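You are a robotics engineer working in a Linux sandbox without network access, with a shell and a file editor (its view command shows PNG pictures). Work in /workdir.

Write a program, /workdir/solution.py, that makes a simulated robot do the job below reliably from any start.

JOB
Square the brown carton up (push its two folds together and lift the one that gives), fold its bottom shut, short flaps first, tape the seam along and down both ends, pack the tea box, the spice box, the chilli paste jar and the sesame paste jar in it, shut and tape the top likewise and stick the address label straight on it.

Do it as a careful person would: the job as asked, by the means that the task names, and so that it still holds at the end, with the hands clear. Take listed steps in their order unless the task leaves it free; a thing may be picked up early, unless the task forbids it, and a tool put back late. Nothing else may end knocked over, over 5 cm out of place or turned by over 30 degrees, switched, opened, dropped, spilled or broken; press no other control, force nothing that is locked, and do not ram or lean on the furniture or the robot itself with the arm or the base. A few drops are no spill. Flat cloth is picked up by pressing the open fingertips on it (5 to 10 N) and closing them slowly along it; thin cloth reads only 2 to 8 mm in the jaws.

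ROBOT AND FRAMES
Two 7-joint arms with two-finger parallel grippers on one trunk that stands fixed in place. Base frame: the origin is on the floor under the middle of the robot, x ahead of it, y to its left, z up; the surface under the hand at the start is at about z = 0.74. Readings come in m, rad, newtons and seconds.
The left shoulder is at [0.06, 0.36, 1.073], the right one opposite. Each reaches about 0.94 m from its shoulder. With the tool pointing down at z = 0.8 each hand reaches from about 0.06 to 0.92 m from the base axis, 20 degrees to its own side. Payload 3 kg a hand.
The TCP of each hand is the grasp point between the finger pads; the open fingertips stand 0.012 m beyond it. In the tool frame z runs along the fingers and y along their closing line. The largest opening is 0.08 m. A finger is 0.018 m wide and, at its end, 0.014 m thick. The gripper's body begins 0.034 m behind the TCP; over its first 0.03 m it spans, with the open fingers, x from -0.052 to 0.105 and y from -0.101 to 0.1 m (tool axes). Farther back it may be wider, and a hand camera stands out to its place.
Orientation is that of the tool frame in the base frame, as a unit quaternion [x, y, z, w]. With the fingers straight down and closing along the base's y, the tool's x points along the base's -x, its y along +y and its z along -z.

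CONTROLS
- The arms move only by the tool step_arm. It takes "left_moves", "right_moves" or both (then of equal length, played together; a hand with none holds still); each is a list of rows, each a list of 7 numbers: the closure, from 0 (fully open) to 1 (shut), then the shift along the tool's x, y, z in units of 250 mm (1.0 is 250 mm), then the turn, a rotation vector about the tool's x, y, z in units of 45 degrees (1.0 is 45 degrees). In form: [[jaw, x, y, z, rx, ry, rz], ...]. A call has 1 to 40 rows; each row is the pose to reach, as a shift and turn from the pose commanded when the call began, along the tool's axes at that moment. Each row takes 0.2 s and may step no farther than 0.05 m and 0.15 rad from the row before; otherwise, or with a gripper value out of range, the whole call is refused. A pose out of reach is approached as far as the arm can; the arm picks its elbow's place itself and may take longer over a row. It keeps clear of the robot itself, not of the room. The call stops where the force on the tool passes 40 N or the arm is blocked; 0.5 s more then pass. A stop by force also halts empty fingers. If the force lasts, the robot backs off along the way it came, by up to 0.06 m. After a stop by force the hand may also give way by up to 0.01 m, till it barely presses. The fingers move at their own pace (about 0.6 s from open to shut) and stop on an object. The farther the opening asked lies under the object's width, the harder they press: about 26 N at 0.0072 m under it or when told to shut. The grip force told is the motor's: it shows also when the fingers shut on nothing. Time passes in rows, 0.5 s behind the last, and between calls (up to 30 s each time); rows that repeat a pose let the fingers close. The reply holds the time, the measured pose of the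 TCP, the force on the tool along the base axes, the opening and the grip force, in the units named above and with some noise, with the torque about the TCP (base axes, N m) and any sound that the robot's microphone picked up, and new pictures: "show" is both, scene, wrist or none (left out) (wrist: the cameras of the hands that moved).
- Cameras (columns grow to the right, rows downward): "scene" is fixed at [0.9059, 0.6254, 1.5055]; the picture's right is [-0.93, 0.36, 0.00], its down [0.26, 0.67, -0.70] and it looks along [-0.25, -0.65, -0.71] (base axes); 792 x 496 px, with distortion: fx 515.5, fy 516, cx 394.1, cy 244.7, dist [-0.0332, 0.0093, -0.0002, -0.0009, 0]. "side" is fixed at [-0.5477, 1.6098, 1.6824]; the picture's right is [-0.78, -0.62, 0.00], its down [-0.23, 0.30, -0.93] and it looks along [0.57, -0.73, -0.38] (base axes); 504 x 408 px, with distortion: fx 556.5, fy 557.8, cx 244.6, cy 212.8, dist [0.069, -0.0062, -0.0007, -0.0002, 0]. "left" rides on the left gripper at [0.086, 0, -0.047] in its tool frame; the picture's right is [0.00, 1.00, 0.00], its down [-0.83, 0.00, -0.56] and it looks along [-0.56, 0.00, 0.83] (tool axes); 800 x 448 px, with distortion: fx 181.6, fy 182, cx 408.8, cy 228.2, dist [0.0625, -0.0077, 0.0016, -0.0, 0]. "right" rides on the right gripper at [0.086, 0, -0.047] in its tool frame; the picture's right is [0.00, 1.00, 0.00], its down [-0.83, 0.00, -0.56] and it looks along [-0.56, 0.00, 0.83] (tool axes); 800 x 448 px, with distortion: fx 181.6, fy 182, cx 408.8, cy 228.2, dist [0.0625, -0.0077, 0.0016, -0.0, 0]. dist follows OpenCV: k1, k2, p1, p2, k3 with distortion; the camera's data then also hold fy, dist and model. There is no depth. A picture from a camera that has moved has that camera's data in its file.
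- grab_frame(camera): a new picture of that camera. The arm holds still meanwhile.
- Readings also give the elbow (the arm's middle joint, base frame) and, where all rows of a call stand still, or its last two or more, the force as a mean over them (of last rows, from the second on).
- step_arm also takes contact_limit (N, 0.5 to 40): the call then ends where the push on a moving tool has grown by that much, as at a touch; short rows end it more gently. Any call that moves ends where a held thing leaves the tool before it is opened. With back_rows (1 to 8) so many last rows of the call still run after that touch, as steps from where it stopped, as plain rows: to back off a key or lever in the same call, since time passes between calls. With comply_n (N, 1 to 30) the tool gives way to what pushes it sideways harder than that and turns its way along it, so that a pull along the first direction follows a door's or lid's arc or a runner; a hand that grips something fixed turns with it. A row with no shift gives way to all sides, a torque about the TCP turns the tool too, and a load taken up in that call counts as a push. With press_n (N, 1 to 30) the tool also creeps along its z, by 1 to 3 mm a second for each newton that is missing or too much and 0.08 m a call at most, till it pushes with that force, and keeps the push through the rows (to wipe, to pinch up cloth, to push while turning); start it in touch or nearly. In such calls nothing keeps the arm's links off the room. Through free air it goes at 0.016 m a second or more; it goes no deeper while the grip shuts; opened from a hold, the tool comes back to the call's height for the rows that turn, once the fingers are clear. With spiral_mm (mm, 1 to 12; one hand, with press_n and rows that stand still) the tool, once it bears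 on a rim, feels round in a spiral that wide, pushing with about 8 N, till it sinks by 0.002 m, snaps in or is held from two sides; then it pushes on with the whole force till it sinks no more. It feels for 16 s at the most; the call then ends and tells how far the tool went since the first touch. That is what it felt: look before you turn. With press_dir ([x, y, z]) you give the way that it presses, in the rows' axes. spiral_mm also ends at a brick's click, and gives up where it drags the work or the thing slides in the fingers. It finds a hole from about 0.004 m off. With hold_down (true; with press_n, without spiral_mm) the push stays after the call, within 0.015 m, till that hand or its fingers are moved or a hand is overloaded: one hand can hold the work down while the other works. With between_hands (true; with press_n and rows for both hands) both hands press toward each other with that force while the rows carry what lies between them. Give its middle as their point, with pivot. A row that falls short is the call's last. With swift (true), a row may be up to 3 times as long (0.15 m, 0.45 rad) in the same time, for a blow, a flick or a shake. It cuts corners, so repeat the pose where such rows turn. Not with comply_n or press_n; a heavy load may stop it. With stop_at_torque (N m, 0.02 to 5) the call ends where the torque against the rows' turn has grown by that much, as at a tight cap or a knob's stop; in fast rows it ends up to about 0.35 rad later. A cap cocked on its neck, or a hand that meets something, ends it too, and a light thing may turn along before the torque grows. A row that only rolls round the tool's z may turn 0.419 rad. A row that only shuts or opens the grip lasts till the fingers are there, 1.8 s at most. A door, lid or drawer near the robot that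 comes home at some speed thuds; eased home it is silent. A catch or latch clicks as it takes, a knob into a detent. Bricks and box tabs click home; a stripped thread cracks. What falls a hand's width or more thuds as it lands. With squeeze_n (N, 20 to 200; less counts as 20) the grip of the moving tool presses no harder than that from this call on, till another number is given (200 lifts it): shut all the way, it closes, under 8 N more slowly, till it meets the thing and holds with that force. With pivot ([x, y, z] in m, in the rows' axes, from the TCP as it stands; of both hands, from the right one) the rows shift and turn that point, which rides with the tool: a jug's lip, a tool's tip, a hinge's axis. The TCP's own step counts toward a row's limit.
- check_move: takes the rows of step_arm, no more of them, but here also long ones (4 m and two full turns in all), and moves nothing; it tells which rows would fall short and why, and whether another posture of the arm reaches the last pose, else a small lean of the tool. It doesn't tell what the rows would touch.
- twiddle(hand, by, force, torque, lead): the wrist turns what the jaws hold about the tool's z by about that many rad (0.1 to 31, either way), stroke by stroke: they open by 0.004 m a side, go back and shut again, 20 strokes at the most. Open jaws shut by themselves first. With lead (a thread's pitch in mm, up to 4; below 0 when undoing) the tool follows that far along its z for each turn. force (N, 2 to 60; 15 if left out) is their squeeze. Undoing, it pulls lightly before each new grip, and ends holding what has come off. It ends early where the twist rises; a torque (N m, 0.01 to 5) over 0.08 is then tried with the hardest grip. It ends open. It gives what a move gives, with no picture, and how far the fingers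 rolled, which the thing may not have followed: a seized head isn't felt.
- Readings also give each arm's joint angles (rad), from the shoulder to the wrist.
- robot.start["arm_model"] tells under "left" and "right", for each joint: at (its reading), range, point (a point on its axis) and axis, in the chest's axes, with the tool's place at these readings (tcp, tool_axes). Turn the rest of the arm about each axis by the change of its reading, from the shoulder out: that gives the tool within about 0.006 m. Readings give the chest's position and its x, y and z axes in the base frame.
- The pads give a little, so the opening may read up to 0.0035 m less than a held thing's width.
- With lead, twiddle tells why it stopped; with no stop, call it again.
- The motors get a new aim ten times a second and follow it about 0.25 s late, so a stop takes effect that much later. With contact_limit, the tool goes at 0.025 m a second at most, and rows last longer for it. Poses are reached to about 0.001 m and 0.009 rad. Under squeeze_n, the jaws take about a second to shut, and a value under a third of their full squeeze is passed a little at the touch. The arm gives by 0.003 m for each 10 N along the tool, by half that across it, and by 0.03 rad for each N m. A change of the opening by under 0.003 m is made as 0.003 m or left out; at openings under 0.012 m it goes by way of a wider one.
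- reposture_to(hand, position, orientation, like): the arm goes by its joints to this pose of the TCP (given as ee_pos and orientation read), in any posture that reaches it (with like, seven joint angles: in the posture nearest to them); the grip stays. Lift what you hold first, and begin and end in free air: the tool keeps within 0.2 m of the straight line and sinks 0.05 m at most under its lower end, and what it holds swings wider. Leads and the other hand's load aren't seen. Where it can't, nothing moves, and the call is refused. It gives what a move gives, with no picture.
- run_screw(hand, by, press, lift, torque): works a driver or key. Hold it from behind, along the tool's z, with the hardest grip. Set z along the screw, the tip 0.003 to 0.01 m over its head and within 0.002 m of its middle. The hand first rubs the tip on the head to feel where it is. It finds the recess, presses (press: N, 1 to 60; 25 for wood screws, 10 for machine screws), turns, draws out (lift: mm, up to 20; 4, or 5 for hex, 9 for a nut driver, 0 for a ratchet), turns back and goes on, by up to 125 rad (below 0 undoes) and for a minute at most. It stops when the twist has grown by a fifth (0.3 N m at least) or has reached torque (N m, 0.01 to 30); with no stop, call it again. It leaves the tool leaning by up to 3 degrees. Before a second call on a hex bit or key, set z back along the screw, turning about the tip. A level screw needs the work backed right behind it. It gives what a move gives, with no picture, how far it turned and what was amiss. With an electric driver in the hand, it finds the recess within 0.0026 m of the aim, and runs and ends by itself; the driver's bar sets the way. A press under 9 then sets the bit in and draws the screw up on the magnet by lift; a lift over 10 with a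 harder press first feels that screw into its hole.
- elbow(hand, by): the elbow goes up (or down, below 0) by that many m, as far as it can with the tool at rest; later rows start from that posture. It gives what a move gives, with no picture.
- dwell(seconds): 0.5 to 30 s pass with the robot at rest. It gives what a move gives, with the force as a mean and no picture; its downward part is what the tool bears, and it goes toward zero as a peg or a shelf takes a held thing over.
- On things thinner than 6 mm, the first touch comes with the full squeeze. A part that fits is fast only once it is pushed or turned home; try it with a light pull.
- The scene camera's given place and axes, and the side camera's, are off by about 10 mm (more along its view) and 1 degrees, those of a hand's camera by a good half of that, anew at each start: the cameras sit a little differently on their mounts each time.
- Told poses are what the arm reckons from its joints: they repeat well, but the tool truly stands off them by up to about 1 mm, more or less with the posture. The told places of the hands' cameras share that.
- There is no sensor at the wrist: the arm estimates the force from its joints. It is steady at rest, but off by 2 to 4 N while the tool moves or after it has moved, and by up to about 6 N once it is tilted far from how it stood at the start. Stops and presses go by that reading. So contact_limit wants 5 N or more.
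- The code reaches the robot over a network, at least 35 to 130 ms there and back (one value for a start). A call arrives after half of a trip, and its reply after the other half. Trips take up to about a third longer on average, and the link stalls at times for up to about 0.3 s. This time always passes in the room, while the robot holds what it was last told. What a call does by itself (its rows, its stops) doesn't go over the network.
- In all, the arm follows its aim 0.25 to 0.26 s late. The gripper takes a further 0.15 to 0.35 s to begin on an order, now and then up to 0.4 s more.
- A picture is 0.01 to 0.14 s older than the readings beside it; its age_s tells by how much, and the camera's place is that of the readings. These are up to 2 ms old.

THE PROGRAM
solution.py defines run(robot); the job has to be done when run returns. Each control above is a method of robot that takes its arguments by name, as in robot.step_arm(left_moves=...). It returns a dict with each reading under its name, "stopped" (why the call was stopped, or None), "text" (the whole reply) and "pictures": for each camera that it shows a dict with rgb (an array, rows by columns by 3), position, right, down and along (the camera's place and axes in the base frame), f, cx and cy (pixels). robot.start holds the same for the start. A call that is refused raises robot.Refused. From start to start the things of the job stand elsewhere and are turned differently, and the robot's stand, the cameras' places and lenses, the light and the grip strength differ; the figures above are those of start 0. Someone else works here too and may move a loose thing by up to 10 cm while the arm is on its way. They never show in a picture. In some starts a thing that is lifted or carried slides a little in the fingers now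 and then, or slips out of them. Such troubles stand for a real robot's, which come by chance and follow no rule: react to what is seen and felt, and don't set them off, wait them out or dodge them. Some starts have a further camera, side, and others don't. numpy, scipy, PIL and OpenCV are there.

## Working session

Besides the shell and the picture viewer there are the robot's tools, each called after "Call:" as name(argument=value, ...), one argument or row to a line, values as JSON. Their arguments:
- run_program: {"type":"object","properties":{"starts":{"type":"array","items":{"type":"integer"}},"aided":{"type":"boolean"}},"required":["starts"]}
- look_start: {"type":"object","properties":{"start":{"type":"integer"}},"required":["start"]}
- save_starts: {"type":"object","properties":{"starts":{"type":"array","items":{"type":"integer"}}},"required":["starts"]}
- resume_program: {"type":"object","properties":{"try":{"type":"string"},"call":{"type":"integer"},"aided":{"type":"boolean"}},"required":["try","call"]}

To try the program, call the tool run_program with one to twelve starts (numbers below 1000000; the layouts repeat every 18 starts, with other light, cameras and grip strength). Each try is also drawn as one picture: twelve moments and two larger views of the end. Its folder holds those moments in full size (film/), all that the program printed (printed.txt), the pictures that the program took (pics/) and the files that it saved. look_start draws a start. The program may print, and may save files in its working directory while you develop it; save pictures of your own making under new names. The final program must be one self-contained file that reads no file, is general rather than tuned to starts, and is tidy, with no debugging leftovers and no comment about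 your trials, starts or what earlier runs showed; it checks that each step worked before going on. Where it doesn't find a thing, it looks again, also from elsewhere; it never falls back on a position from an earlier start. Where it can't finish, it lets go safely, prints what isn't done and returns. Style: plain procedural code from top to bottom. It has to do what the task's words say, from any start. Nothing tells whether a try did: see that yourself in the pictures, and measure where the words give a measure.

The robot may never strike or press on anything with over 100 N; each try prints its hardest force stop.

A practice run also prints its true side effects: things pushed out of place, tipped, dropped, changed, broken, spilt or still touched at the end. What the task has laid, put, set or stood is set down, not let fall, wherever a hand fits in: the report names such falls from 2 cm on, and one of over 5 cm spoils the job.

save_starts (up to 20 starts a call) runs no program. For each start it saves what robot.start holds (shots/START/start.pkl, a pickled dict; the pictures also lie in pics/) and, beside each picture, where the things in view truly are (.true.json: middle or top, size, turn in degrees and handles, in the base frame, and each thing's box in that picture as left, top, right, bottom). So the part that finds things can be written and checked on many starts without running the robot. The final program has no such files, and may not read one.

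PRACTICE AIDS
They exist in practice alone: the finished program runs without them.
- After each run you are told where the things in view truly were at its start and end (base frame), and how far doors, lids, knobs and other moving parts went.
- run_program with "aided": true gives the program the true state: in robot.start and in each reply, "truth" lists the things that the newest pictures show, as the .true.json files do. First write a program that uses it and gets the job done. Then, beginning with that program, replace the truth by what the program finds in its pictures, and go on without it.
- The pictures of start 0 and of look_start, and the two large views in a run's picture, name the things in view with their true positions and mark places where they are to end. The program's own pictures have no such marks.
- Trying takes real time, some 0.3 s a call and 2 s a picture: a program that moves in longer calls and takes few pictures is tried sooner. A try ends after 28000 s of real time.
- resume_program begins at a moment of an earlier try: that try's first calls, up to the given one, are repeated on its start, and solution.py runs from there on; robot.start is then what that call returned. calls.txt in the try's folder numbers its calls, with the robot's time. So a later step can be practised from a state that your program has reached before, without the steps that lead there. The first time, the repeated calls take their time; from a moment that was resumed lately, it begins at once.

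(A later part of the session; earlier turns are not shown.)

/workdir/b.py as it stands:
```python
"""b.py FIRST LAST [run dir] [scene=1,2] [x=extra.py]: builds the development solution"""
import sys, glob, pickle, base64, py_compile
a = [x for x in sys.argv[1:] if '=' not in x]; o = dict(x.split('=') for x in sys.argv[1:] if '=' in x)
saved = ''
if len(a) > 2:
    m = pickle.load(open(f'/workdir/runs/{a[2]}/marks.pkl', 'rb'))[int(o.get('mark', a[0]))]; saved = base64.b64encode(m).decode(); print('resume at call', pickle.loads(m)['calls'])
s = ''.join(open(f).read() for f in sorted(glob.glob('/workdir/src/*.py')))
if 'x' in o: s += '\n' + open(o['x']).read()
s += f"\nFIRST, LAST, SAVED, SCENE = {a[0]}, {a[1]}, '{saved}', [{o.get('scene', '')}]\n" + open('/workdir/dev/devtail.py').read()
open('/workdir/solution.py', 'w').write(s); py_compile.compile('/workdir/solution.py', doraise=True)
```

```bash
cd /workdir && cat src/f_flaps.py
```

```text
# ---------------------------------------------------------------- flaps

def look_at_carton():
    carton = state['carton']
    around = carton['pose']
    look_for('carton', find_carton, around, TABLE + carton['middle'] + 0.25)
    if np.linalg.norm((carton['pose'] - around)[:2]) > 0.04:
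        look_for('carton', find_carton, carton['pose'], TABLE + carton['middle'] + 0.25)
    return carton


def check_flaps(flaps, expected, tolerance):
    state['carton']['flaps'].update(dict.fromkeys(flaps, expected))
    angles = look_at_carton()['flaps']
    for flap in flaps:
        if abs(angles[flap] - expected) > tolerance:
            raise RuntimeError(f'the {flap} flap stands at {angles[flap]:.0f} degrees')


def stands_at(spot):
    miss = state['carton']['pose'] - state['spots'][spot]
    return np.linalg.norm(miss[:2]) < 0.015 and abs(miss[2]) < 4


def on_carton(x, y, z):
    """A point given from the middle of the standing carton's shut upper face."""
    return placed((x, y, state['carton']['middle'] + 0.0527 + z), state['carton']['pose'])


def on_flap(flap, angle, radius, axes, jaw=1, gap=0, inside=False):
    """The pose at which the fingertips touch a flap that is bent inward by angle."""
    distance, height = hinge(flap)
    outward = rot(Z, state['carton']['pose'][2]) @ FLAPS[flap]
    point = placed(Z * height, state['carton']['pose']) + outward * (distance - radius * sin(angle)) + Z * radius * cos(angle)
    return fingertips_on(point, (outward * cos(angle) + Z * sin(angle)) * (-1 if inside else 1), axes, jaw, gap + 0.0017)


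def lift_hands():
    move_both(lambda hand: at_height(aim(hand), max(aim(hand)[0][2], on_carton(0, 0, 0.11)[2])))


def fold_short_flaps():
    """Folds both upright short flaps in at once, past flat, so that they stay more than half shut."""
    carton = state['carton']

    def push(hand, angle, gap=0, beyond=0):
        axes = rot(Z, carton['pose'][2]) @ rot(X, -SIDE[hand] * np.interp(angle, (90, 125), (42, 32))) @ down()
        return on_flap(hand, angle, beyond + np.interp(angle, (60, 135), (0.05, 0.032)), axes, gap=gap)

    start = min(carton['flaps'][hand] for hand in HANDS)
    move_both(lambda hand: push(hand, min(start, 10), 0.03, 0.05))
    move_both(lambda hand: [push(hand, start, 0.02)] + [push(hand, angle) for angle in np.linspace(start, 118, 12)], speed=0.07, hold=8)
    move_both(lambda hand: [push(hand, angle, 0.003) for angle in np.linspace(118, 35, 7)], speed=0.1)
    lift_hands()
    check_flaps(HANDS, 62, 22)


def spread_flaps():
    """Bends the left and right flaps out to make room for the hand. Bent farther, they would not stay shut later."""
    carton = state['carton']

    def push(hand, angle, gap=0, radius=0.06):
        return on_flap(hand, angle, radius, leaning(hand, carton['pose'][2], 12), gap=gap, inside=True)

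    start = max(carton['flaps'][hand] for hand in HANDS)
    move_both(lambda hand: push(hand, start, 0.015, 0.1))
    move_both(lambda hand: [push(hand, start, 0.015)] + [push(hand, angle) for angle in np.linspace(start, -103, 12)], speed=0.08, hold=5)
    move_both(lambda hand: [push(hand, angle, 0.003) for angle in np.linspace(-103, -35, 7)], speed=0.1)
    lift_hands()
    check_flaps(HANDS, -54, 15)


def gather_flaps(flaps, peak):
    """Sweeps two facing flaps, which are spread, up and inward to the peak angle."""
    carton = state['carton']
    yaw = carton['pose'][2] - 90 * ('far' in flaps)

    def push(hand, angle, gap=0, beyond=0):
        flap = flaps[HANDS.index(hand)]
        lean = np.interp(angle, (-60, 60), (-18, 12) if flap == 'far' else (15, 30))
        return on_flap(flap, angle, beyond + np.interp(angle, (20, 100), (0.06, 0.043)), leaning(hand, yaw, lean), gap=gap)

    start = min(0, *(carton['flaps'][flap] for flap in flaps)) - 16
    move_both(lambda hand: route(hand, at_height(push(hand, start, 0, 0.025), on_carton(0, 0, 0.12)[2])))
    move_both(lambda hand: [push(hand, start, 0, 0.025)] + [push(hand, angle) for angle in np.linspace(start, peak, 18)], speed=0.06, hold=8)
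    move_both(lambda hand: [push(hand, angle, 0.003) for angle in np.linspace(peak, peak / 2 - 25, 6)], speed=0.1)
    lift_hands()
    check_flaps(flaps, 0.72 * peak - 16, 20)


def turn_carton(spot):
    """Gives the empty carton a quarter turn on the table by one of its upright long flaps."""
    carton = state['carton']
    lengthwise = spot != 'crosswise'
    flap, way = ('right', 1) if lengthwise else ('near', -1)
    if carton['lengthwise'] != lengthwise:
        order = ['far', 'left', 'near', 'right']
        carton.update(pose=carton['pose'] - Z * 90 * way, lengthwise=lengthwise,
                      flaps={order[(index + way) % 4]: carton['flaps'][name] for index, name in enumerate(order)})
    start, goal = carton['pose'], state['spots'][spot]
    (distance, height), angle = hinge(flap), carton['flaps'][flap]
    point = FLAPS[flap] * (distance - 0.055 * sin(angle)) + Z * (height + 0.055 * cos(angle))
    axes = rot(np.cross(FLAPS[flap], Z), angle) @ down(135 + 45 * way)

    def pinch(share, rise, jaw):
        pose = start + (goal - start) * share
        return placed(point + Z * rise, pose), rot(Z, pose[2]) @ axes, jaw

    move(left=shifted(aim('left'), Y * 0.13), right=pinch(0, 0.06, 0.5))
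    move(right=pinch(0, 0, 0.5), speed=0.1)
    move(right=pinch(0, 0, 1), hold=4, squeeze_n=200)
    if opening('right') < 0.0015:
        raise RuntimeError('the fingers missed the flap')
    move(right=[pinch(share, 0.001, 1) for share in np.linspace(0, 1, 20)])
    carton['pose'] = goal
    move(right=[pinch(1, 0, 0.5)] * 4 + [pinch(1, 0.06, 0.5)], speed=0.15)
    look_at_carton()
    push_carton(spot)


def push_carton(spot):
    """Slides the carton back to its place between the hands if it has strayed."""
    carton, goal = state['carton'], state['spots'][spot]

    def grip(hand, share, gap, rise=0):
        pose = carton['pose'] + (goal - carton['pose']) * share
        point = placed((0, SIDE[hand] * (hinge(hand)[0] + gap), carton['middle'] + 0.025 + rise), pose)
        return fingertips_on(point, rot(Z, pose[2]) @ Y * SIDE[hand], leaning(hand, pose[2], 62), 0)

    for _ in range(3):
        if stands_at(spot):
            return
        move_both(lambda hand: grip(hand, 0, 0.035, 0.12))
        move_both(lambda hand: [grip(hand, 0, 0.02), grip(hand, 0, 0.006)], speed=0.08)
        move_both(lambda hand: [grip(hand, share, -0.001) for share in (0, *np.linspace(0, 1, 8), 1)], speed=0.04, turn=0.3)
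        move_both(lambda hand: [grip(hand, 1, 0.006), grip(hand, 1, 0.02), grip(hand, 1, 0.035, 0.12)], speed=0.12)
        carton['pose'] = goal
        look_at_carton()
    raise RuntimeError('the carton does not stay in its place')


def fold_long_flaps():
    """Holds both short flaps flat with the left hand and folds the long flaps over them, the right one first.

    A long flap is started by its top edge, pressing down, as a push from the side would slide the carton away.
    """
    carton = state['carton']
    yaw = carton['pose'][2]

    def push(hand, angle, gap=0, beyond=0):
        lean = np.interp(angle, (5, 45), (35, 55))
        radius = beyond + np.interp(angle, (min(10, carton['flaps'][hand]), 14, 35, 90), (0.075, 0.072, 0.07, 0.045))
        return on_flap(hand, angle, radius, leaning(hand, yaw, lean), jaw=0, gap=gap - 0.0087 * max(0, cos(angle + lean)))

    def sweep(hand):
        return [push(hand, angle) for angle in np.linspace(carton['flaps'][hand], 95, 18)]

    def ready(hand, beyond=0):
        return push(hand, carton['flaps'][hand], 0.025, beyond)

    press = fingertips_on(on_carton(0.033 * sin(carton['skew']), 0.033, -0.007), Z, leaning('left', yaw, 3), 0)
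    move(left=shifted(press, Z * 0.1), right=ready('right', 0.04))
    move(left=press, right=ready('right'), speed=0.06)
    move(right=sweep('right'), speed=0.05, hold=2)
    move(left=[shifted(press, Z * 0.11), shifted(press, Z * 0.11 + Y * 0.05), ready('left', 0.04), ready('left')], speed=0.12)
    move(left=sweep('left'), speed=0.05, hold=10)
    move_both(lambda hand: [on_flap(hand, angle, 0.045, leaning(hand, yaw, 55), 0, 0.003) for angle in range(80, 20, -10)], speed=0.1)
    lift_hands()
    carton['flaps'].update(far=85, near=85)
    check_flaps(HANDS, 50, 20)


def turn_over():
    """Takes the carton between the hands by its long walls and turns it end over end onto its taped bottom."""
    carton, goal = state['carton'], state['spots']['lengthwise']
    start, end = placed(Z * 0.118, carton['pose']), placed(Z * 0.0625, goal)

    def grip(hand, middle, share, half=0.0745):
        yaw = carton['pose'][2] + (goal[2] - carton['pose'][2]) * share
        return between_hands(hand, middle, yaw, 180 * share - 90, half, 0.2, 6)

    move_both(lambda hand: grip(hand, start + Z * 0.12, 0, 0.11))
    move_both(lambda hand: grip(hand, start, 0, 0.095), speed=0.08)
    move_both(lambda hand: grip(hand, start, 0), speed=0.03, hold=2)
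    move_both(lambda hand: [grip(hand, start + Z * 0.06, 0), grip(hand, start + Z * 0.06, 0.5), grip(hand, end + Z * 0.08, 1)], speed=0.1, turn=0.6)
    move_both(lambda hand: grip(hand, end, 1), speed=0.05)
    move_both(lambda hand: [grip(hand, end, 1, 0.082), grip(hand, end, 1, 0.1), grip(hand, end + Z * 0.2, 1, 0.12)], speed=0.15)
    turn_hands_down()
    carton.update(pose=goal, middle=0.0527)
    check_flaps(FLAPS, 0, 30)


def pack_goods():
    """Stands the goods in the carton, a box and a jar on each short flap of its bottom."""
    carton = state['carton']
    slots = {'chilli paste jar': (0.042, -0.036), 'sesame paste jar': (-0.042, -0.036),
             'tea box': (-0.041, 0.033), 'spice box': (0.041, 0.033)}
    for name, (x, y) in slots.items():
        if name in state['packed']:
            continue
        height = GOODS[name][2]
        depth = min(0.012, height - 0.063)
        grasp, turn = pick_good(name, depth, True)
        yaw = carton['pose'][2] - 90
        pose = (placed((x + y * sin(carton['skew']), y, 0.008 + height - depth), carton['pose']),
                rot(Z, yaw - state['places'][name][2] - turn) @ grasp[1], 1)
        move(left=[at_height(aim('left'), pose[0][2] + 0.17), *route('left', shifted(pose, Z * 0.17))])
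        set_down(name, pose)
        state['places'][name] = vec(*pose[0][:2], yaw)
        state['packed'].add(name)
        look(left=(on_carton(0, -0.07, 0.09), down(yaw), 0))
        look_at_carton()
```

```bash
cd /workdir && cat src/g_tape.py
```

```text
# ---------------------------------------------------------------- taping

ROLLER = vec(0.1415, -0.051, 0.029)


def gun_grasp(pose):
    """The hand leans back so that the handle's end rests under the camera and the gun cannot swivel."""
    return placed((-0.05, -0.017, 0.029), pose), down(pose[2]) @ rot(Y, -15), 1


def holds_gun():
    return aim('right')[2] == 1 and 0.017 < opening('right') < 0.04


def pick_gun():
    """Takes the gun by its handle. Its place and axes in the hand are kept as state['held']."""
    position, axes, _ = gun_grasp((0, 0, 0))
    state['held'] = axes.T @ (Z * TABLE - position), axes.T
    for _ in range(6):
        around = state['places']['tape gun']
        pose = find_gun(look(right=(placed((-0.075, -0.017, 0.17), around), down(around[2]), 0)), around, 0.13)
        if pose is None:
            seek('right', 'tape gun', lambda views, place: find_gun(views, place, 0.3))
            continue
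        state['places']['tape gun'] = pose
        if np.linalg.norm((pose - around)[:2]) > 0.03:
            continue
        grasp = gun_grasp(pose)
        move(right=shifted(grasp, Z * 0.05, 0.4))
        if not try_move(right=shifted(grasp, 0, 0.4), speed=0.05):
            try_move(right=grasp, hold=4, squeeze_n=200)
            if abs(opening('right') - 0.022) < 0.005:
                state.setdefault('gun home', pose)
                if not try_move(right=shifted(grasp, Z * 0.15), speed=0.08) and holds_gun():
                    return
        move(right=[(None, None, 0.3)] * 4 + [shifted(grasp, Z * 0.15, 0.3)])
    raise RuntimeError('the tape gun could not be taken')


def roller_at(x, z, pitch):
    """The right hand's pose that brings the roller to that point over the seam, the gun pointing down by pitch."""
    offset, turn = state['held']
    axes = rot(Z, state['carton']['pose'][2]) @ rot(Y, pitch) @ rot(X, 90) @ turn.T
    return on_carton(x, 0, z) - axes @ (offset + turn @ ROLLER), axes, 1


def inspect_gun():
    """Holds the gun over the carton and sees with the left camera how it sits in the right hand."""
    move(left=(on_carton(0.02, 0.2, 0.26), leaning('left', 0, 40), 0),
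         right=[at_height(aim('right'), on_carton(0, 0, 0.2)[2]), shifted(roller_at(0.05, 0.1, 80), -Y * 0.15), roller_at(0.06, 0.09, 85)])
    views = look(left=aim('left'))
    views += look(left=(on_carton(-0.11, 0.11, 0.26), rot(Z, -25) @ rot(Y, -40) @ down(), 0))
    position, axes = measured('right')
    offset, turn = state['held']

    def held(values):
        return vec(values[0], 0, values[1]) + rot(Y, values[2]) @ offset, rot(Y, values[2]) @ turn

    def shape(values):
        return [position + (held(values)[0] + part @ held(values)[1].T) @ axes.T for part in GUN]

    values, share = fit(views, shape, 'reddish yellowish', np.zeros(3), (0.005, 0.005, 5), (14, 8, 4, 3))
    print('gun in hand', np.round(values * [1000, 1000, 1], 1), round(share, 2))
    state['held'] = held(values)
    if share < 0.4:
        raise RuntimeError('the tape gun does not sit right in the hand')


def return_gun():
    offset, turn = state['held']
    home = state['places']['tape gun'] = state['gun home']
    axes = rot(Z, home[2]) @ turn.T
    pose = placed(Z * 0, home) - axes @ offset, axes, 1
    move(right=[at_height(pose, on_carton(0, 0, 0.15)[2]), shifted(pose, Z * 0.05)], speed=0.18)
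    move(right=shifted(pose, Z * 0.012), speed=0.06)
    try_move(right=shifted(pose, Z * 0.001), speed=0.02, contact_limit=12)
    move(right=[(None, None, 0.4)] * 4 + [shifted(pose, Z * 0.05, 0.4)], speed=0.08)
    move(right=at_height(aim('right'), on_carton(0, 0, 0.12)[2]))
    del state['gun home']


def press_wall(end, z, pitch, bend):
    """Presses the roller on an end wall till the arm gives by about bend. Returns the roller's aim, from the middle."""
    x = LONG + 0.013 - bend
    for _ in range(3):
        move(right=roller_at(end * x, z, pitch), speed=0.02, hold=1)
        (position, axes), (offset, turn) = measured('right'), state['held']
        roller = (position + axes @ (offset + turn @ ROLLER) - on_carton(0, 0, 0)) @ rot(Z, state['carton']['pose'][2])
        missing = bend - (end * roller[0] - x)
        if missing < 0.002:
            break
        x -= missing
    return x


def roll_tape():
    """Rolls the tape up the far end, along the seam and down the near end, while the left hand holds the carton."""
    yaw = state['carton']['pose'][2]

    def corner(end, reach, angle, pitch):
        return roller_at(end * (0.1025 + (reach - 0.1025) * cos(angle)), 0.015 * sin(angle) - 0.0057, pitch)

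    on_seam = fingertips_on(on_carton(-0.07, 0, -0.006), Z, rot(Z, yaw) @ rot(Y, -3) @ down(), 0.35)
    move(left=shifted(on_seam, Z * 0.08), right=roller_at(0.135, 0.04, 90))
    move(left=on_seam, right=roller_at(0.13, -0.055, 95), speed=0.06)
    reach = press_wall(1, -0.055, 95, 0.0095)
    move(right=[corner(1, reach, angle, 95) for angle in (0, 30, 60, 90)] + [roller_at(0.035, 0.0093, 95)], speed=0.03)
    axes = rot(Z, yaw) @ rot(X, -55) @ down()
    astride = on_carton(0, 0.055, -0.008) - axes @ vec(0, -0.03, 0.0123), axes, 0.25
    move(left=[shifted(on_seam, Z * 0.07), shifted(on_seam, vec(0, 0.16, 0.07)), shifted(astride, vec(0, 0.05, 0.07)), shifted(astride, Z * 0.04)])
    move(left=astride, speed=0.04)
    move(right=corner(-1, 0.12, 90, 70), speed=0.04)
    move(right=[corner(-1, 0.12, angle, 31 + angle * 0.43) for angle in range(80, -1, -10)], speed=0.1)
    reach = press_wall(-1, -0.004, 31, 0.007)
    move(right=roller_at(0.002 - reach, -0.055, 31), speed=0.03)
    for pitches in (range(36, 57, 5), (60, 64)):
        move(right=[roller_at(-reach - 0.001, -0.055, pitch) for pitch in pitches], speed=0.1, hold=1)
        if 'snap' in state['reply']['text']:
            break
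    move(right=[roller_at(-0.14, -0.055, 56), roller_at(-0.14, 0.06, 50)], speed=0.12)
    move(left=[shifted(astride, Z * 0.03), shifted(astride, vec(0, 0.08, 0.12))])
    move(right=shifted(roller_at(0, 0.1, 40), -Y * 0.15))


def tape_is_whole():
    """Looks at both ends and tells whether the tape, which is more orange than the card, shows all the way."""
    yaw = state['carton']['pose'][2]
    views = look(left=(on_carton(0.13, 0, 0.09), down(yaw - 180), 0), right=(on_carton(-0.14, 0, 0.09), down(yaw), 0))
    contrasts = []
    for view, end in zip(views, (1, -1)):
        line = [(0.108, z) for z in np.linspace(-0.044, -0.014, 5)] + [(x, 0) for x in np.linspace(0.096, 0, 10)]
        points = np.array([[on_carton(end * x, y, z) for y in (-0.009, 0.009, -0.05, 0.05)] for x, z in line])
        rgb = sample(view, cv2.GaussianBlur(view['rgb'], (0, 0), 1), points) + 3
        warmth = np.log(rgb[..., 0] / rgb[..., 2])
        contrasts += list(warmth[:, :2].min(1) - warmth[:, 2:].mean(1))
    print('tape', ' '.join('%d' % (10 * max(0, c)) for c in contrasts))
    return min(contrasts) > 0.18


def tape_seam():
    push_carton('taping')
    pick_gun()
    inspect_gun()
    roll_tape()
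    return_gun()
    check_flaps(HANDS, 88, 20)
    if not tape_is_whole():
        raise RuntimeError('the tape has gaps')
    look_at_carton()


# ---------------------------------------------------------------- the label

# From the label's middle to the right hand's grasp point, and from the seam to the label's middle on the carton.
LABEL_GRIP, LABEL_ASIDE = vec(-0.059, 0.018, 0), 0.032


def holding_label(along, point, yaw, slope, jaw=1):
    """The right hand's pose that brings a spot on the unbent label's middle line to that point.

    The hand reaches in a little from the left, as the gun may lie before the feeder.
    """
    frame = rot(Z, yaw) @ rot(Y, slope)
    return point + frame @ (LABEL_GRIP - X * along), frame @ rot(Z, -25) @ rot(Y, -90) @ down(90), jaw


def pick_label():
    """Pinches the label's overhanging end and peels it off the feeder."""
    for _ in range(3):
        around = state['places']['label']
        pose = find_label(look(right=(placed((-0.06, 0, 0.17), around), down(around[2]) @ rot(Y, -25), 0)), around, 0.03)
        if pose is not None:
            break
        seek('right', 'label', lambda views, place: find_label(views, place, 0.2))
    else:
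        raise RuntimeError('the label is not to be seen on its feeder')
    state['places']['label'] = pose

    def pinch(inset, rise, jaw):
        return holding_label(-0.046, placed((inset - 0.057, 0, 0.075 + rise), pose), pose[2], 40, jaw)

    move(right=pinch(-0.014, 0.1, 0.6))
    move(right=[pinch(-0.014, -0.002, 0.6), pinch(0.013, -0.002, 0.6)], speed=0.05)
    move(right=[pinch(0.013, 0.007, 0.85)] * 5 + [pinch(0.015, 0.015, 1)], hold=5, squeeze_n=200)
    move(right=pinch(0.021, 0.08, 1), speed=0.05)
    move(right=pinch(0, 0.2, 1))


def bent_label(pose):
    """The strips of the label that lies with its far end on the carton and curves up to the fingers."""
    slopes = np.clip(np.degrees((np.arange(0.5, 6) * 0.019 - 0.035) / 0.064), 0, 56)
    line = np.cumsum([vec(0.057, 0, 0.1054)] + [vec(-cos(slope), 0, sin(slope)) * 0.019 for slope in slopes], 0)
    return [placed([point + Y * y for point in pair for y in (-0.038, 0.038)], pose) for pair in zip(line, line[1:])]


def lay_label():
    """Lays the label's free end on the carton, and lifts and lays it anew till the left camera sees it lie straight."""
    yaw = state['carton']['pose'][2]
    goal, shift = vec(*on_carton(0, LABEL_ASIDE, 0)[:2], yaw), np.zeros(3)

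    def hold(chord, rise=0):
        pose, slope = goal + shift, 62 - chord / 4
        length = 0.116 * (1 - np.radians(slope - chord) ** 2 / 4)
        return holding_label(LABEL_GRIP[0], placed((0.057 - length * cos(chord), 0, 0.1054 + rise + length * sin(chord)), pose), pose[2], slope)

    move(left=(on_carton(0.1, 0.2, 0.17), down(yaw - 160), 0), right=hold(55, 0.04))
    for attempt in range(3):
        move(right=[hold(55, 0.012)] + [hold(chord) for chord in range(55, 24, -5)], speed=0.04)
        views = look(left=(on_carton(0.09, LABEL_ASIDE, 0.09), down(yaw - 180) @ rot(Y, -10), 0))
        seen, share = best_of([fit(views, bent_label, 'grey', goal + vec(0, 0.001, 1) * turn, (0.01, 0.01, 10), (12, 8, 4, 3))
                               for turn in (0, -12, 12)])
        miss = seen - goal
        print('label lies', np.round(miss * [1000, 1000, 1], 1), round(share, 2))
        if share < 0.35:
            raise RuntimeError('the label is not in the fingers')
        if attempt == 2 or abs(miss[1]) < 0.005 and abs(miss[2]) < 2.5:
            return
        move(right=[hold(chord) for chord in range(30, 56, 5)] + [hold(55, 0.02)], speed=0.04)
        shift -= miss * [0, 1, 1]


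def rub_label():
    """Holds the label's far end down, lets go of the near end and rubs all of it on with the back of a fingertip."""
    yaw = state['carton']['pose'][2]

    def touch(x, y, z, lean):
        return fingertips_on(on_carton(x, LABEL_ASIDE + y, z), Z, rot(Z, yaw) @ lean @ down(-180))

    away, aside = rot(Y, 20), rot(X, -30)
    move(left=[touch(0.06, 0, 0.07, away)] * 4 + [touch(0.038, 0, 0.025, away)], speed=0.1)
    move(left=touch(0.038, 0, -0.002, away), speed=0.03, hold=2)
    move(right=shifted(aim('right'), 0, 0.85), hold=3)
    move(right=shifted(aim('right'), rot(Z, yaw) @ vec(-0.04, 0, 0.01)), speed=0.02)
    move(right=shifted(aim('right'), vec(-0.03, -0.25, 0.12)))
    move(left=[touch(0.038, 0, 0.015, away), touch(0.046, -0.012, 0.01, aside)], speed=0.05)
    for y in (-0.012, -0.038, 0.014):
        move(left=[touch(x, y, z, aside) for x, z in ((0.046, 0.006), (0.046, -0.0025), (-0.05, -0.0025), (-0.05, 0.006))], speed=0.04)
    lift_hands()


def stick_label():
    pick_label()
    lay_label()
    rub_label()
    yaw = look_at_carton()['pose'][2]
    goal = vec(*on_carton(0, LABEL_ASIDE, 0)[:2], yaw)
    views = look(left=(on_carton(0, 0, 0.1), down(yaw - 90), 0), right=shifted(aim('right'), -Y * 0.1))
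    seen, share = fit(views, lambda pose: [placed(LABEL + Z * 0.1054, pose)], 'grey', goal, (0.01, 0.01, 10), (16, 8, 4, 3))
    print('label stuck', np.round((seen - goal) * [1000, 1000, 1], 1), round(share, 2))
    if share < 0.7 or abs(seen[2] - yaw) > 5:
        raise RuntimeError('the label does not lie flat and straight')


# ---------------------------------------------------------------- the job

def clear_hands():
    """Puts down what the hands hold, opens them and takes them up and aside."""
    if aim('left')[2] == 1 and opening('left') > 0.03:
        try_move(left=at_height(aim('left'), TABLE + 0.05), contact_limit=7)
    try_move(left=[(None, None, min(aim('left')[2], jaw_for(opening('left') + 0.009)))] * 3 + [at_height(aim('left'), 1.06)[:2]], speed=0.12)
    if holds_gun():
        try_move(right=shifted(aim('right'), Z * 0.1), speed=0.08)
        try_move(left=shifted(aim('left'), Y * 0.1), right=shifted(roller_at(0, 0.14, 60), -Y * 0.15), speed=0.1)
        return_gun()
    try_move(right=[(None, None, min(aim('right')[2], 0.8))] * 3 + [at_height(aim('right'), 1.06)[:2]], speed=0.12)
    for hand in HANDS:
        reposture(hand, (vec(0.55, 0.36 * SIDE[hand], 1.1), leaning(hand, 0, 12), 0))


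STEPS = [
    ('find the things', survey),
    ('stand the goods aside', clear_goods),
    ('bring the carton to the working place', slide_flat),
    ('square the carton up', square_up),
    ('stand the carton bottom up', stand_up),
    ("fold the bottom's short flaps", fold_short_flaps),
    ('turn the carton lengthwise', lambda: turn_carton('taping')),
    ("fold the bottom's long flaps", fold_long_flaps),
    ('tape the bottom', tape_seam),
    ('turn the carton over', turn_over),
    ('turn the carton crosswise', lambda: turn_carton('crosswise')),
    ("spread the top's short flaps", spread_flaps),
    ('turn the carton lengthwise', lambda: turn_carton('taping')),
    ("spread the top's long flaps", spread_flaps),
    ('pack the goods', pack_goods),
    ("fold the top's short flaps", lambda: gather_flaps(('far', 'near'), 106)),
    ("raise the top's long flaps", lambda: gather_flaps(HANDS, 2)),
    ("fold the top's long flaps", fold_long_flaps),
    ('tape the top', tape_seam),
    ('stick the label on', stick_label),
]


def attempt(step, robot):
    """Runs a step and returns what went wrong, or None."""
    try:
        step()
    except (RuntimeError, robot.Refused) as trouble:
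        return str(trouble) or 'a move was refused'
    return None


def run(robot):
    begin(robot)
    for index, (name, step) in enumerate(STEPS):
        trouble = attempt(step, robot)
        for _ in range(2):
            if trouble:
                print(f'Trying again to {name}: {trouble}.')
                trouble = attempt(clear_hands, robot) or 'carton' in state and attempt(look_at_carton, robot) or attempt(step, robot)
        if trouble:
            print(f'Could not {name}: {trouble}. Not done:', '; '.join(name for name, _ in STEPS[index:]) + '.')
            break
    else:
        print('The carton is packed, taped and labelled.')
    attempt(clear_hands, robot)
```

```bash
cd /workdir && cat src/c_see.py src/d_things.py; python3 b.py 0 19; ls runs | tail -5; nproc
```

```text
# ---------------------------------------------------------------- finding things

# Ranges of log(red / green), log(green / blue) and brightness, all relative to the grey table top.
# Overexposed pixels count as brightness 8.
COLOURS = {
    'brown': ((0.13, 0.33), (0.19, 0.50), (0.25, 9)),
    'green': ((-2, -0.17), (0.07, 2), (0, 9)),
    'yellow': ((0.14, 0.36), (0.58, 3), (0.4, 9)),
    'gold': ((-0.08, 0.19), (0.20, 0.80), (0.6, 9)),
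    'glare': ((-0.15, 0.2), (-0.15, 0.8), (7, 9)),
    'red': ((0.45, 3), (-0.3, 0.4), (0.2, 9)),
    'orange': ((0.29, 0.56), (0.42, 1.2), (0.2, 9)),
    'reddish': ((0.22, 3), (-0.3, 3), (0.2, 9)),
    'yellowish': ((-0.08, 3), (0.19, 3), (0.2, 9)),
    'black': ((-0.2, 0.25), (-0.3, 0.3), (-1, 0.6)),
    'dark': ((-0.25, 0.05), (-0.3, 0.08), (-1, 0.95)),
    'white': ((-0.07, 0.09), (-0.06, 0.13), (1.15, 9)),
    'grey': ((-0.18, 0.09), (-0.15, 0.14), (0.45, 9)),
}


def balance(views):
    """Takes each camera's colour cast and brightness from the grey table ahead of the robot."""
    state['grey'] = {}
    for hand in HANDS:
        pixels = np.vstack([view['rgb'][draw(view, [block((0.55, -0.4, TABLE), (0.75, 0.2, TABLE))]) & view['clear']]
                            for view in views if view['hand'] == hand]) + 1.0
        pixels = pixels[np.ptp(pixels, axis=1) < 0.3 * pixels.max(1)]
        state['grey'][hand] = np.median(pixels / pixels[:, 1:2], 0) * np.median(pixels[:, 1])


def likeness(view, colours):
    """For each pixel, from 0 to 1, how well it fits any of the named colours."""
    if colours not in view:
        image = cv2.GaussianBlur(np.float32(view['rgb'] / state['grey'][view['hand']]), (0, 0), 0.7) + 0.04
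        brightness = np.where(view['rgb'][..., 1] > 228, 8, image.max(2))
        values = np.log(image[..., 0] / image[..., 1]), np.log(image[..., 1] / image[..., 2]), brightness
        view[colours] = np.max([np.min([np.clip(0.5 + np.minimum(value - low, high - value) / soft, 0, 1)
                                        for value, (low, high), soft in zip(values, COLOURS[name], (0.06, 0.1, 0.3))], 0)
                                for name in colours.split()], 0)
    return view[colours]


def agreement(views, colours, points):
    """The mean likeness of a grid of points over the views that see them."""
    total = sum(sample(view, likeness(view, colours) * view['clear'], points) for view in views)
    return (total + 0.03) / (sum(sample(view, view['clear'], points) for view in views) + 0.1)


def level_grid(xs, ys, height):
    return np.stack([*np.meshgrid(xs, ys, indexing='ij'), np.full((len(xs), len(ys)), height)], -1)


def placed(points, pose):
    """Points of a thing that stands on the table at pose (x, y, yaw)."""
    return np.asarray(points) @ rot(Z, pose[2]).T + vec(pose[0], pose[1], TABLE)


def best_of(candidates):
    return max(candidates, key=lambda candidate: candidate[1])


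def search(views, probes, around, reach, yaws, step=0.004):
    """The pose within reach at which every probe (colours, points of the thing) shows its colours, and its score."""
    margin = int(max(np.linalg.norm(points[:, :2], axis=1).max() for _, points in probes) / step) + 2
    xs, ys = (around[i] + step * np.arange(-int(reach / step) - margin, int(reach / step) + margin + 1) for i in (0, 1))
    layers = {(colours, height): agreement(views, colours, level_grid(xs, ys, TABLE + height))
              for colours, points in probes for height in set(points[:, 2].round(3))}
    size, best = len(xs) - 2 * margin, (None, -1)
    for yaw in yaws:
        score = 1
        for colours, points in probes:
            cells = np.rint(points @ rot(Z, yaw).T / step).astype(int) + margin
            score = score * sum(layers[colours, height][i:i + size, j:j + size]
                                for (i, j, _), height in zip(cells, points[:, 2].round(3))) / len(points)
        score = cv2.GaussianBlur(score, (0, 0), 1) ** (1 / len(probes))
        if score.max() > best[1]:
            i, j = np.unravel_index(score.argmax(), score.shape)
            best = vec(xs[i + margin], ys[j + margin], yaw), score.max()
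    return best


def find_outline(view, solids, colours, span):
    """Follows the solids' outline and looks up to span pixels across it for the edge at which the colours end.

    Returns the edge points as rows (two corner numbers, share between them, normal, pixel) and how many were tried.
    """
    corners, spots, first = project(view, np.vstack(solids)), [], 0
    for solid in solids:
        hull = first + cv2.convexHull(np.float32(corners[first:first + len(solid)]), returnPoints=False)[:, 0]
        for i, j in zip(hull, np.roll(hull, -1)):
            length = np.linalg.norm(corners[j] - corners[i])
            if 0.7 < length < 1500:
                count = int(length / 4) + 1
                spots += [(i, j, (k + 0.5) / count, *((corners[j] - corners[i])[::-1] * [1, -1] / length)) for k in range(count)]
        first += len(solid)
    if not spots:
        return np.zeros((0, 7)), 0
    spots = np.array(spots)
    middle = corners[spots[:, 0].astype(int)] * (1 - spots[:, 2:3]) + corners[spots[:, 1].astype(int)] * spots[:, 2:3]
    offsets = np.arange(-span - 4, span + 4.1, 0.5)
    line = np.float32(np.clip(middle[:, None] + offsets[:, None] * spots[:, None, 3:5], -9, 9999))
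    covered, clear, like, rgb = (cv2.remap(np.float32(image), line[..., 0], line[..., 1], cv2.INTER_LINEAR)
                                 for image in (draw(view, solids), view['clear'], likeness(view, colours), view['rgb']))
    tried = (covered[:, (offsets >= 2.5) & (offsets <= 4)].max(1) < 0.5) & (clear[:, abs(offsets) < 5].min(1) > 0.9)
    ends = cv2.filter2D(like, -1, np.array([[1] * 6 + [0] * 5 + [-1] * 6]) / 6)
    slope = np.linalg.norm(cv2.filter2D(rgb, -1, np.array([[1, 2, 2, 0, -2, -2, -1]]) / 5), axis=2)
    peak = (slope >= np.roll(slope, 1, 1)) & (slope > np.roll(slope, -1, 1)) & (abs(offsets) <= span) & (ends > 0.35)
    score = peak * ends * np.sqrt(slope) / (1 + (offsets / span) ** 2)
    found = np.flatnonzero(tried & (score.max(1) > 0))
    best = score[found].argmax(1)
    before, at, after = (slope[found, best + k] for k in (-1, 0, 1))
    shift = offsets[best] + 0.25 * (before - after) / (before - 2 * at + after - 1e-9)
    return np.column_stack([spots[found], middle[found] + shift[:, None] * spots[found, 3:5]]), tried.sum()


def fit(views, shape, colours, guess, spread, spans=(10, 6, 3, 3)):
    """Adjusts the values given to shape() till its outline lies on the edges seen.

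    Returns the values and the share of the outline that the pictures confirm.
    """
    guess, spread, change, share = vec(*guess), vec(*spread), np.zeros(len(guess)), 0
    for span in spans:
        edges = [find_outline(view, shape(guess + change * spread), colours, span) for view in views]

        def misses(trial):
            points, gaps = np.vstack(shape(guess + trial * spread)), []
            for view, (edge, _) in zip(views, edges):
                a, b = project(view, points)[edge[:, :2].T.astype(int)]
                gaps.append(((a + (b - a) * edge[:, 2:3] - edge[:, 5:]) * edge[:, 3:5]).sum(1))
            gaps = np.concatenate(gaps) * 3 / span
            return np.concatenate([trial, np.sign(gaps) * np.sqrt(np.log1p(gaps ** 2)) * span / 3])

        result = least_squares(misses, change, max_nfev=15)
        change = result.x
        share = (abs(result.fun[len(guess):]) < 1.27).sum() / max(20, sum(tried for _, tried in edges))
    return guess + change * spread, share


# Goods: length, width (across which they are gripped), height, and the colours of body, top and outline.
GOODS = {
    'tea box': (0.070, 0.048, 0.075, 'green', 'green', 'green'),
    'spice box': (0.062, 0.040, 0.070, 'yellow', 'yellow', 'yellowish'),
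    'chilli paste jar': (0.054, 0.054, 0.074, 'red', 'gold glare', 'reddish yellowish glare'),
    'sesame paste jar': (0.052, 0.052, 0.066, 'black', 'gold glare', 'black yellowish glare'),
}


def good_solid(name):
    length, width, height = GOODS[name][:3]
    if length == width:
        return drum(0, 0, width / 2, 0, height)
    return block((-length / 2, -width / 2, 0), (length / 2, width / 2, height))


def find_good(views, name, around, reach):
    """Pose of one of the goods, its length along the yaw, or None."""
    length, width, height, body, top, outline = GOODS[name]
    solid = good_solid(name)
    probes = [(top, solid[1::2] * [0.75, 0.75, 1]), (body, solid[1::2] * [0.7, 0.7, 0.15])]
    pose, score = search(views, probes, around, reach, [0] if length == width else range(0, 180, 10), 0.003)
    pose, share = fit(views, lambda values: [placed(solid, values)], outline, pose, (0.02, 0.02, 20), (8, 5, 3, 3))
    state['note'] = score, share
    return pose if score > 0.3 and share > 0.35 else None


def find_flat(views, around, reach):
    """Pose of the flat carton's middle; at yaw 0 its bottom flaps point at the robot."""
    inside = level_grid(np.linspace(-0.118, 0.118, 6), np.linspace(-0.173, 0.173, 8), 0.01).reshape(-1, 3)
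    pose, score = search(views, [('brown', inside)], around, reach, range(-90, 90, 3))
    writing = level_grid(np.linspace(-0.02, 0.03, 20), np.linspace(-0.13, -0.02, 40), 0.0125)
    redness = [1 - agreement(views, 'brown', placed(writing, pose + [0, 0, turn])).mean() for turn in (0, 180)]
    pose[2] = wrap(pose[2] + 180 * np.argmax(redness))
    sheets = [block((-0.126, -0.03, 0), (0.126, 0.18, 0.0033)), block((-0.122, -0.18, 0.003), (0.122, -0.03, 0.006)),
              block((-0.122, 0.03, 0.007), (0.122, 0.18, 0.009)), block((-0.126, -0.18, 0.009), (0.126, 0.03, 0.0125))]
    pose, share = fit(views, lambda values: [placed(sheet, values) for sheet in sheets], 'brown', pose, (0.02, 0.02, 10))
    state['note'] = score, share, *redness
    return pose if score > 0.6 and share > 0.4 else None


# The tape gun's handle and roll, as it lies on its side.
GUN = [np.vstack([block((-0.151, -0.028, 0.016), (-0.03, -0.006, 0.042)), block((-0.151, -0.025, 0.013), (-0.03, -0.009, 0.045))]),
       drum(0.037, 0.0095, 0.0538, 0.004, 0.054)]


def find_gun(views, around, reach):
    """Pose of the tape gun lying on its side, its roller toward the yaw."""
    probes = [('red', level_grid(np.linspace(-0.145, -0.045, 8), [-0.022, -0.012], 0.035).reshape(-1, 3)),
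              ('orange', drum(0.037, 0.01, 0.047, 0.05, 0.05))]
    pose, score = search(views, probes, around, reach, range(-180, 180, 3))
    pose, share = fit(views, lambda values: [placed(part, values) for part in GUN], 'reddish yellowish', pose, (0.02, 0.02, 10))
    state['note'] = score, share
    return pose if score > 0.4 and share > 0.35 else None


LABEL = block((-0.057, -0.038, 0), (0.057, 0.038, 0))[::2]


def find_label(views, around, reach):
    """Pose of the label on its feeder, which it overhangs toward the robot."""
    probes = [('white', level_grid(np.linspace(-0.052, 0.052, 7), [-0.034, 0.034], 0.075).reshape(-1, 3)),
              ('dark', level_grid(np.linspace(-0.02, 0.075, 5), [-0.05, 0.05], 0.07).reshape(-1, 3))]
    fits = []
    for first in range(-90, 90, 36):
        pose, score = search(views, probes, around, reach, range(first, first + 36, 6), 0.003)
        pose, share = fit(views, lambda values: [placed(LABEL + Z * 0.075, values)], 'white', pose, (0.02, 0.02, 15), (8, 6, 4, 3))
        fits.append((pose, score * share))
    pose, quality = best_of(fits)
    state['note'] = [entry[1] for entry in fits]
    return pose if quality > 0.4 else None


def find_table_edge(views, y):
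    """The x at which the table begins, near this y."""
    xs = np.arange(0.2, 0.75, 0.004)
    share = agreement(views, 'grey', level_grid(xs, y + np.arange(-0.3, 0.3, 0.004), TABLE)).mean(1)
    rise = np.convolve(share, [1] * 4 + [0.0] + [-1] * 4, 'same') + np.convolve(share, [0.3] * 12 + [0] + [-0.3] * 12, 'same')
    return xs[12 + rise[12:-12].argmax()]


def find_tube(views, around):
    """Pose of the wall that the opened carton lies on, and the angle to which its short walls are raised."""
    def shape(values):
        lower, upper = vec(0, 0, 0.0017), vec(0, -0.152 * cos(values[3]), 0.0017 + 0.152 * sin(values[3]))
        long, short = block((-0.126, -0.105, -0.0017), (0.126, 0.105, 0.0017)), block((-0.122, -0.108, 0), (0.122, 0.108, 0))
        return [placed(part, values) for part in (long + lower, long + upper, np.vstack([short + lower, short + upper]))]

    fits = []
    for raised in (85, 60, 35, 8):
        corners = np.vstack(shape((0, 0, 0, raised))[:2])[::2] - Z * TABLE
        pose, _ = search(views, [('brown', 0.9 * corners + 0.1 * corners.mean(0))], around, 0.12, around[2] + np.arange(-30, 31, 5))
        fits.append(fit(views, shape, 'brown', (*pose, raised), (0.03, 0.03, 10, 20), (14, 10, 6, 3, 3)))
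        if fits[-1][1] > 0.8:
            break
    values, share = best_of(fits)
    state['note'] = (share,)
    return values if share > 0.5 else None


# Half the carton's length and width, from its middle to the middle of a wall.
LONG, SHORT = 0.1065, 0.0765
FLAPS = {'left': Y, 'right': -Y, 'far': X, 'near': -X}


def hinge(flap):
    """Distance of an upper flap's hinge from the standing carton's axis, and its height over the table."""
    long_flap = state['carton']['lengthwise'] == (flap in HANDS)
    return (SHORT if long_flap else LONG), state['carton']['middle'] + (0.051 if long_flap else 0.047)


def carton_panels(values):
    """The standing carton's solids for (x, y, yaw, skew, sway of the flaps it stands on, four upper flap angles)."""
    middle, half = state['carton']['middle'], vec(hinge('far')[0], hinge('left')[0]) + 0.0015
    solids = [block((*-half, middle - 0.05), (*half, middle + 0.048))]
    for (flap, outward), angle in zip(FLAPS.items(), values[5:]):
        distance, height = hinge(flap)
        panels = [(height, Z * cos(angle) - outward * sin(angle))]
        if middle > 0.1:
            panels.append((2 * middle - height, unit(abs(outward) * sin(values[4]) * (distance == SHORT) - Z)))
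        for level, along in panels:
            across, width = np.cross(outward, Z), LONG + SHORT - distance - 0.003
            solids.append(outward * distance + Z * level + block((0, -width, -0.0017), (0.075, width, 0.0017))
                          @ [along, across, np.cross(along, across)])
    return [placed(solid + np.outer(solid[:, 1], X) * sin(values[3]), values) for solid in solids]


def find_carton(views):
    """Updates what is known of the standing carton and returns it, or None if it doesn't look as expected."""
    carton = state['carton']

    def refined(guess):
        return fit(views, carton_panels, 'brown orange', guess, (0.02, 0.02, 8, 3, 3, *[15] * 4), (12, 8, 5, 3, 3))

    def support(guess):
        outlines = [find_outline(view, carton_panels(guess), 'brown orange', 3) for view in views]
        return sum(2 * len(edge) - tried for edge, tried in outlines)

    shape = 0, 0, *(carton['flaps'][flap] for flap in FLAPS)
    values, share = refined((*carton['pose'], *shape))
    if share < 0.8:
        corners = np.vstack([0.85 * solid + 0.15 * solid.mean(0) for solid in carton_panels((0, 0, 0, *shape))])
        corners[:, 2] = (corners[:, 2] - TABLE).round(2)
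        pose, _ = search(views, [('brown orange', corners)], carton['pose'], 0.15, carton['pose'][2] + np.arange(-85, 86, 5))
        values, share = best_of([(values, share), refined((*pose, *shape))])
    for index in range(5, 9):
        trials = [np.where(np.arange(9) == index, angle, values) for angle in range(-60, 85, 8)]
        trial, points = best_of([(trial, support(trial)) for trial in trials])
        if points > support(values) + 10:
            values, share = refined(trial)
    state['note'] = (share, values[4] / 100)
    if share < 0.7:
        return None
    carton.update(pose=values[:3], skew=values[3], flaps=dict(zip(FLAPS, values[5:])))
    return carton
043_start27
044_start27
045_start27
046_start27
047_start27
2
```

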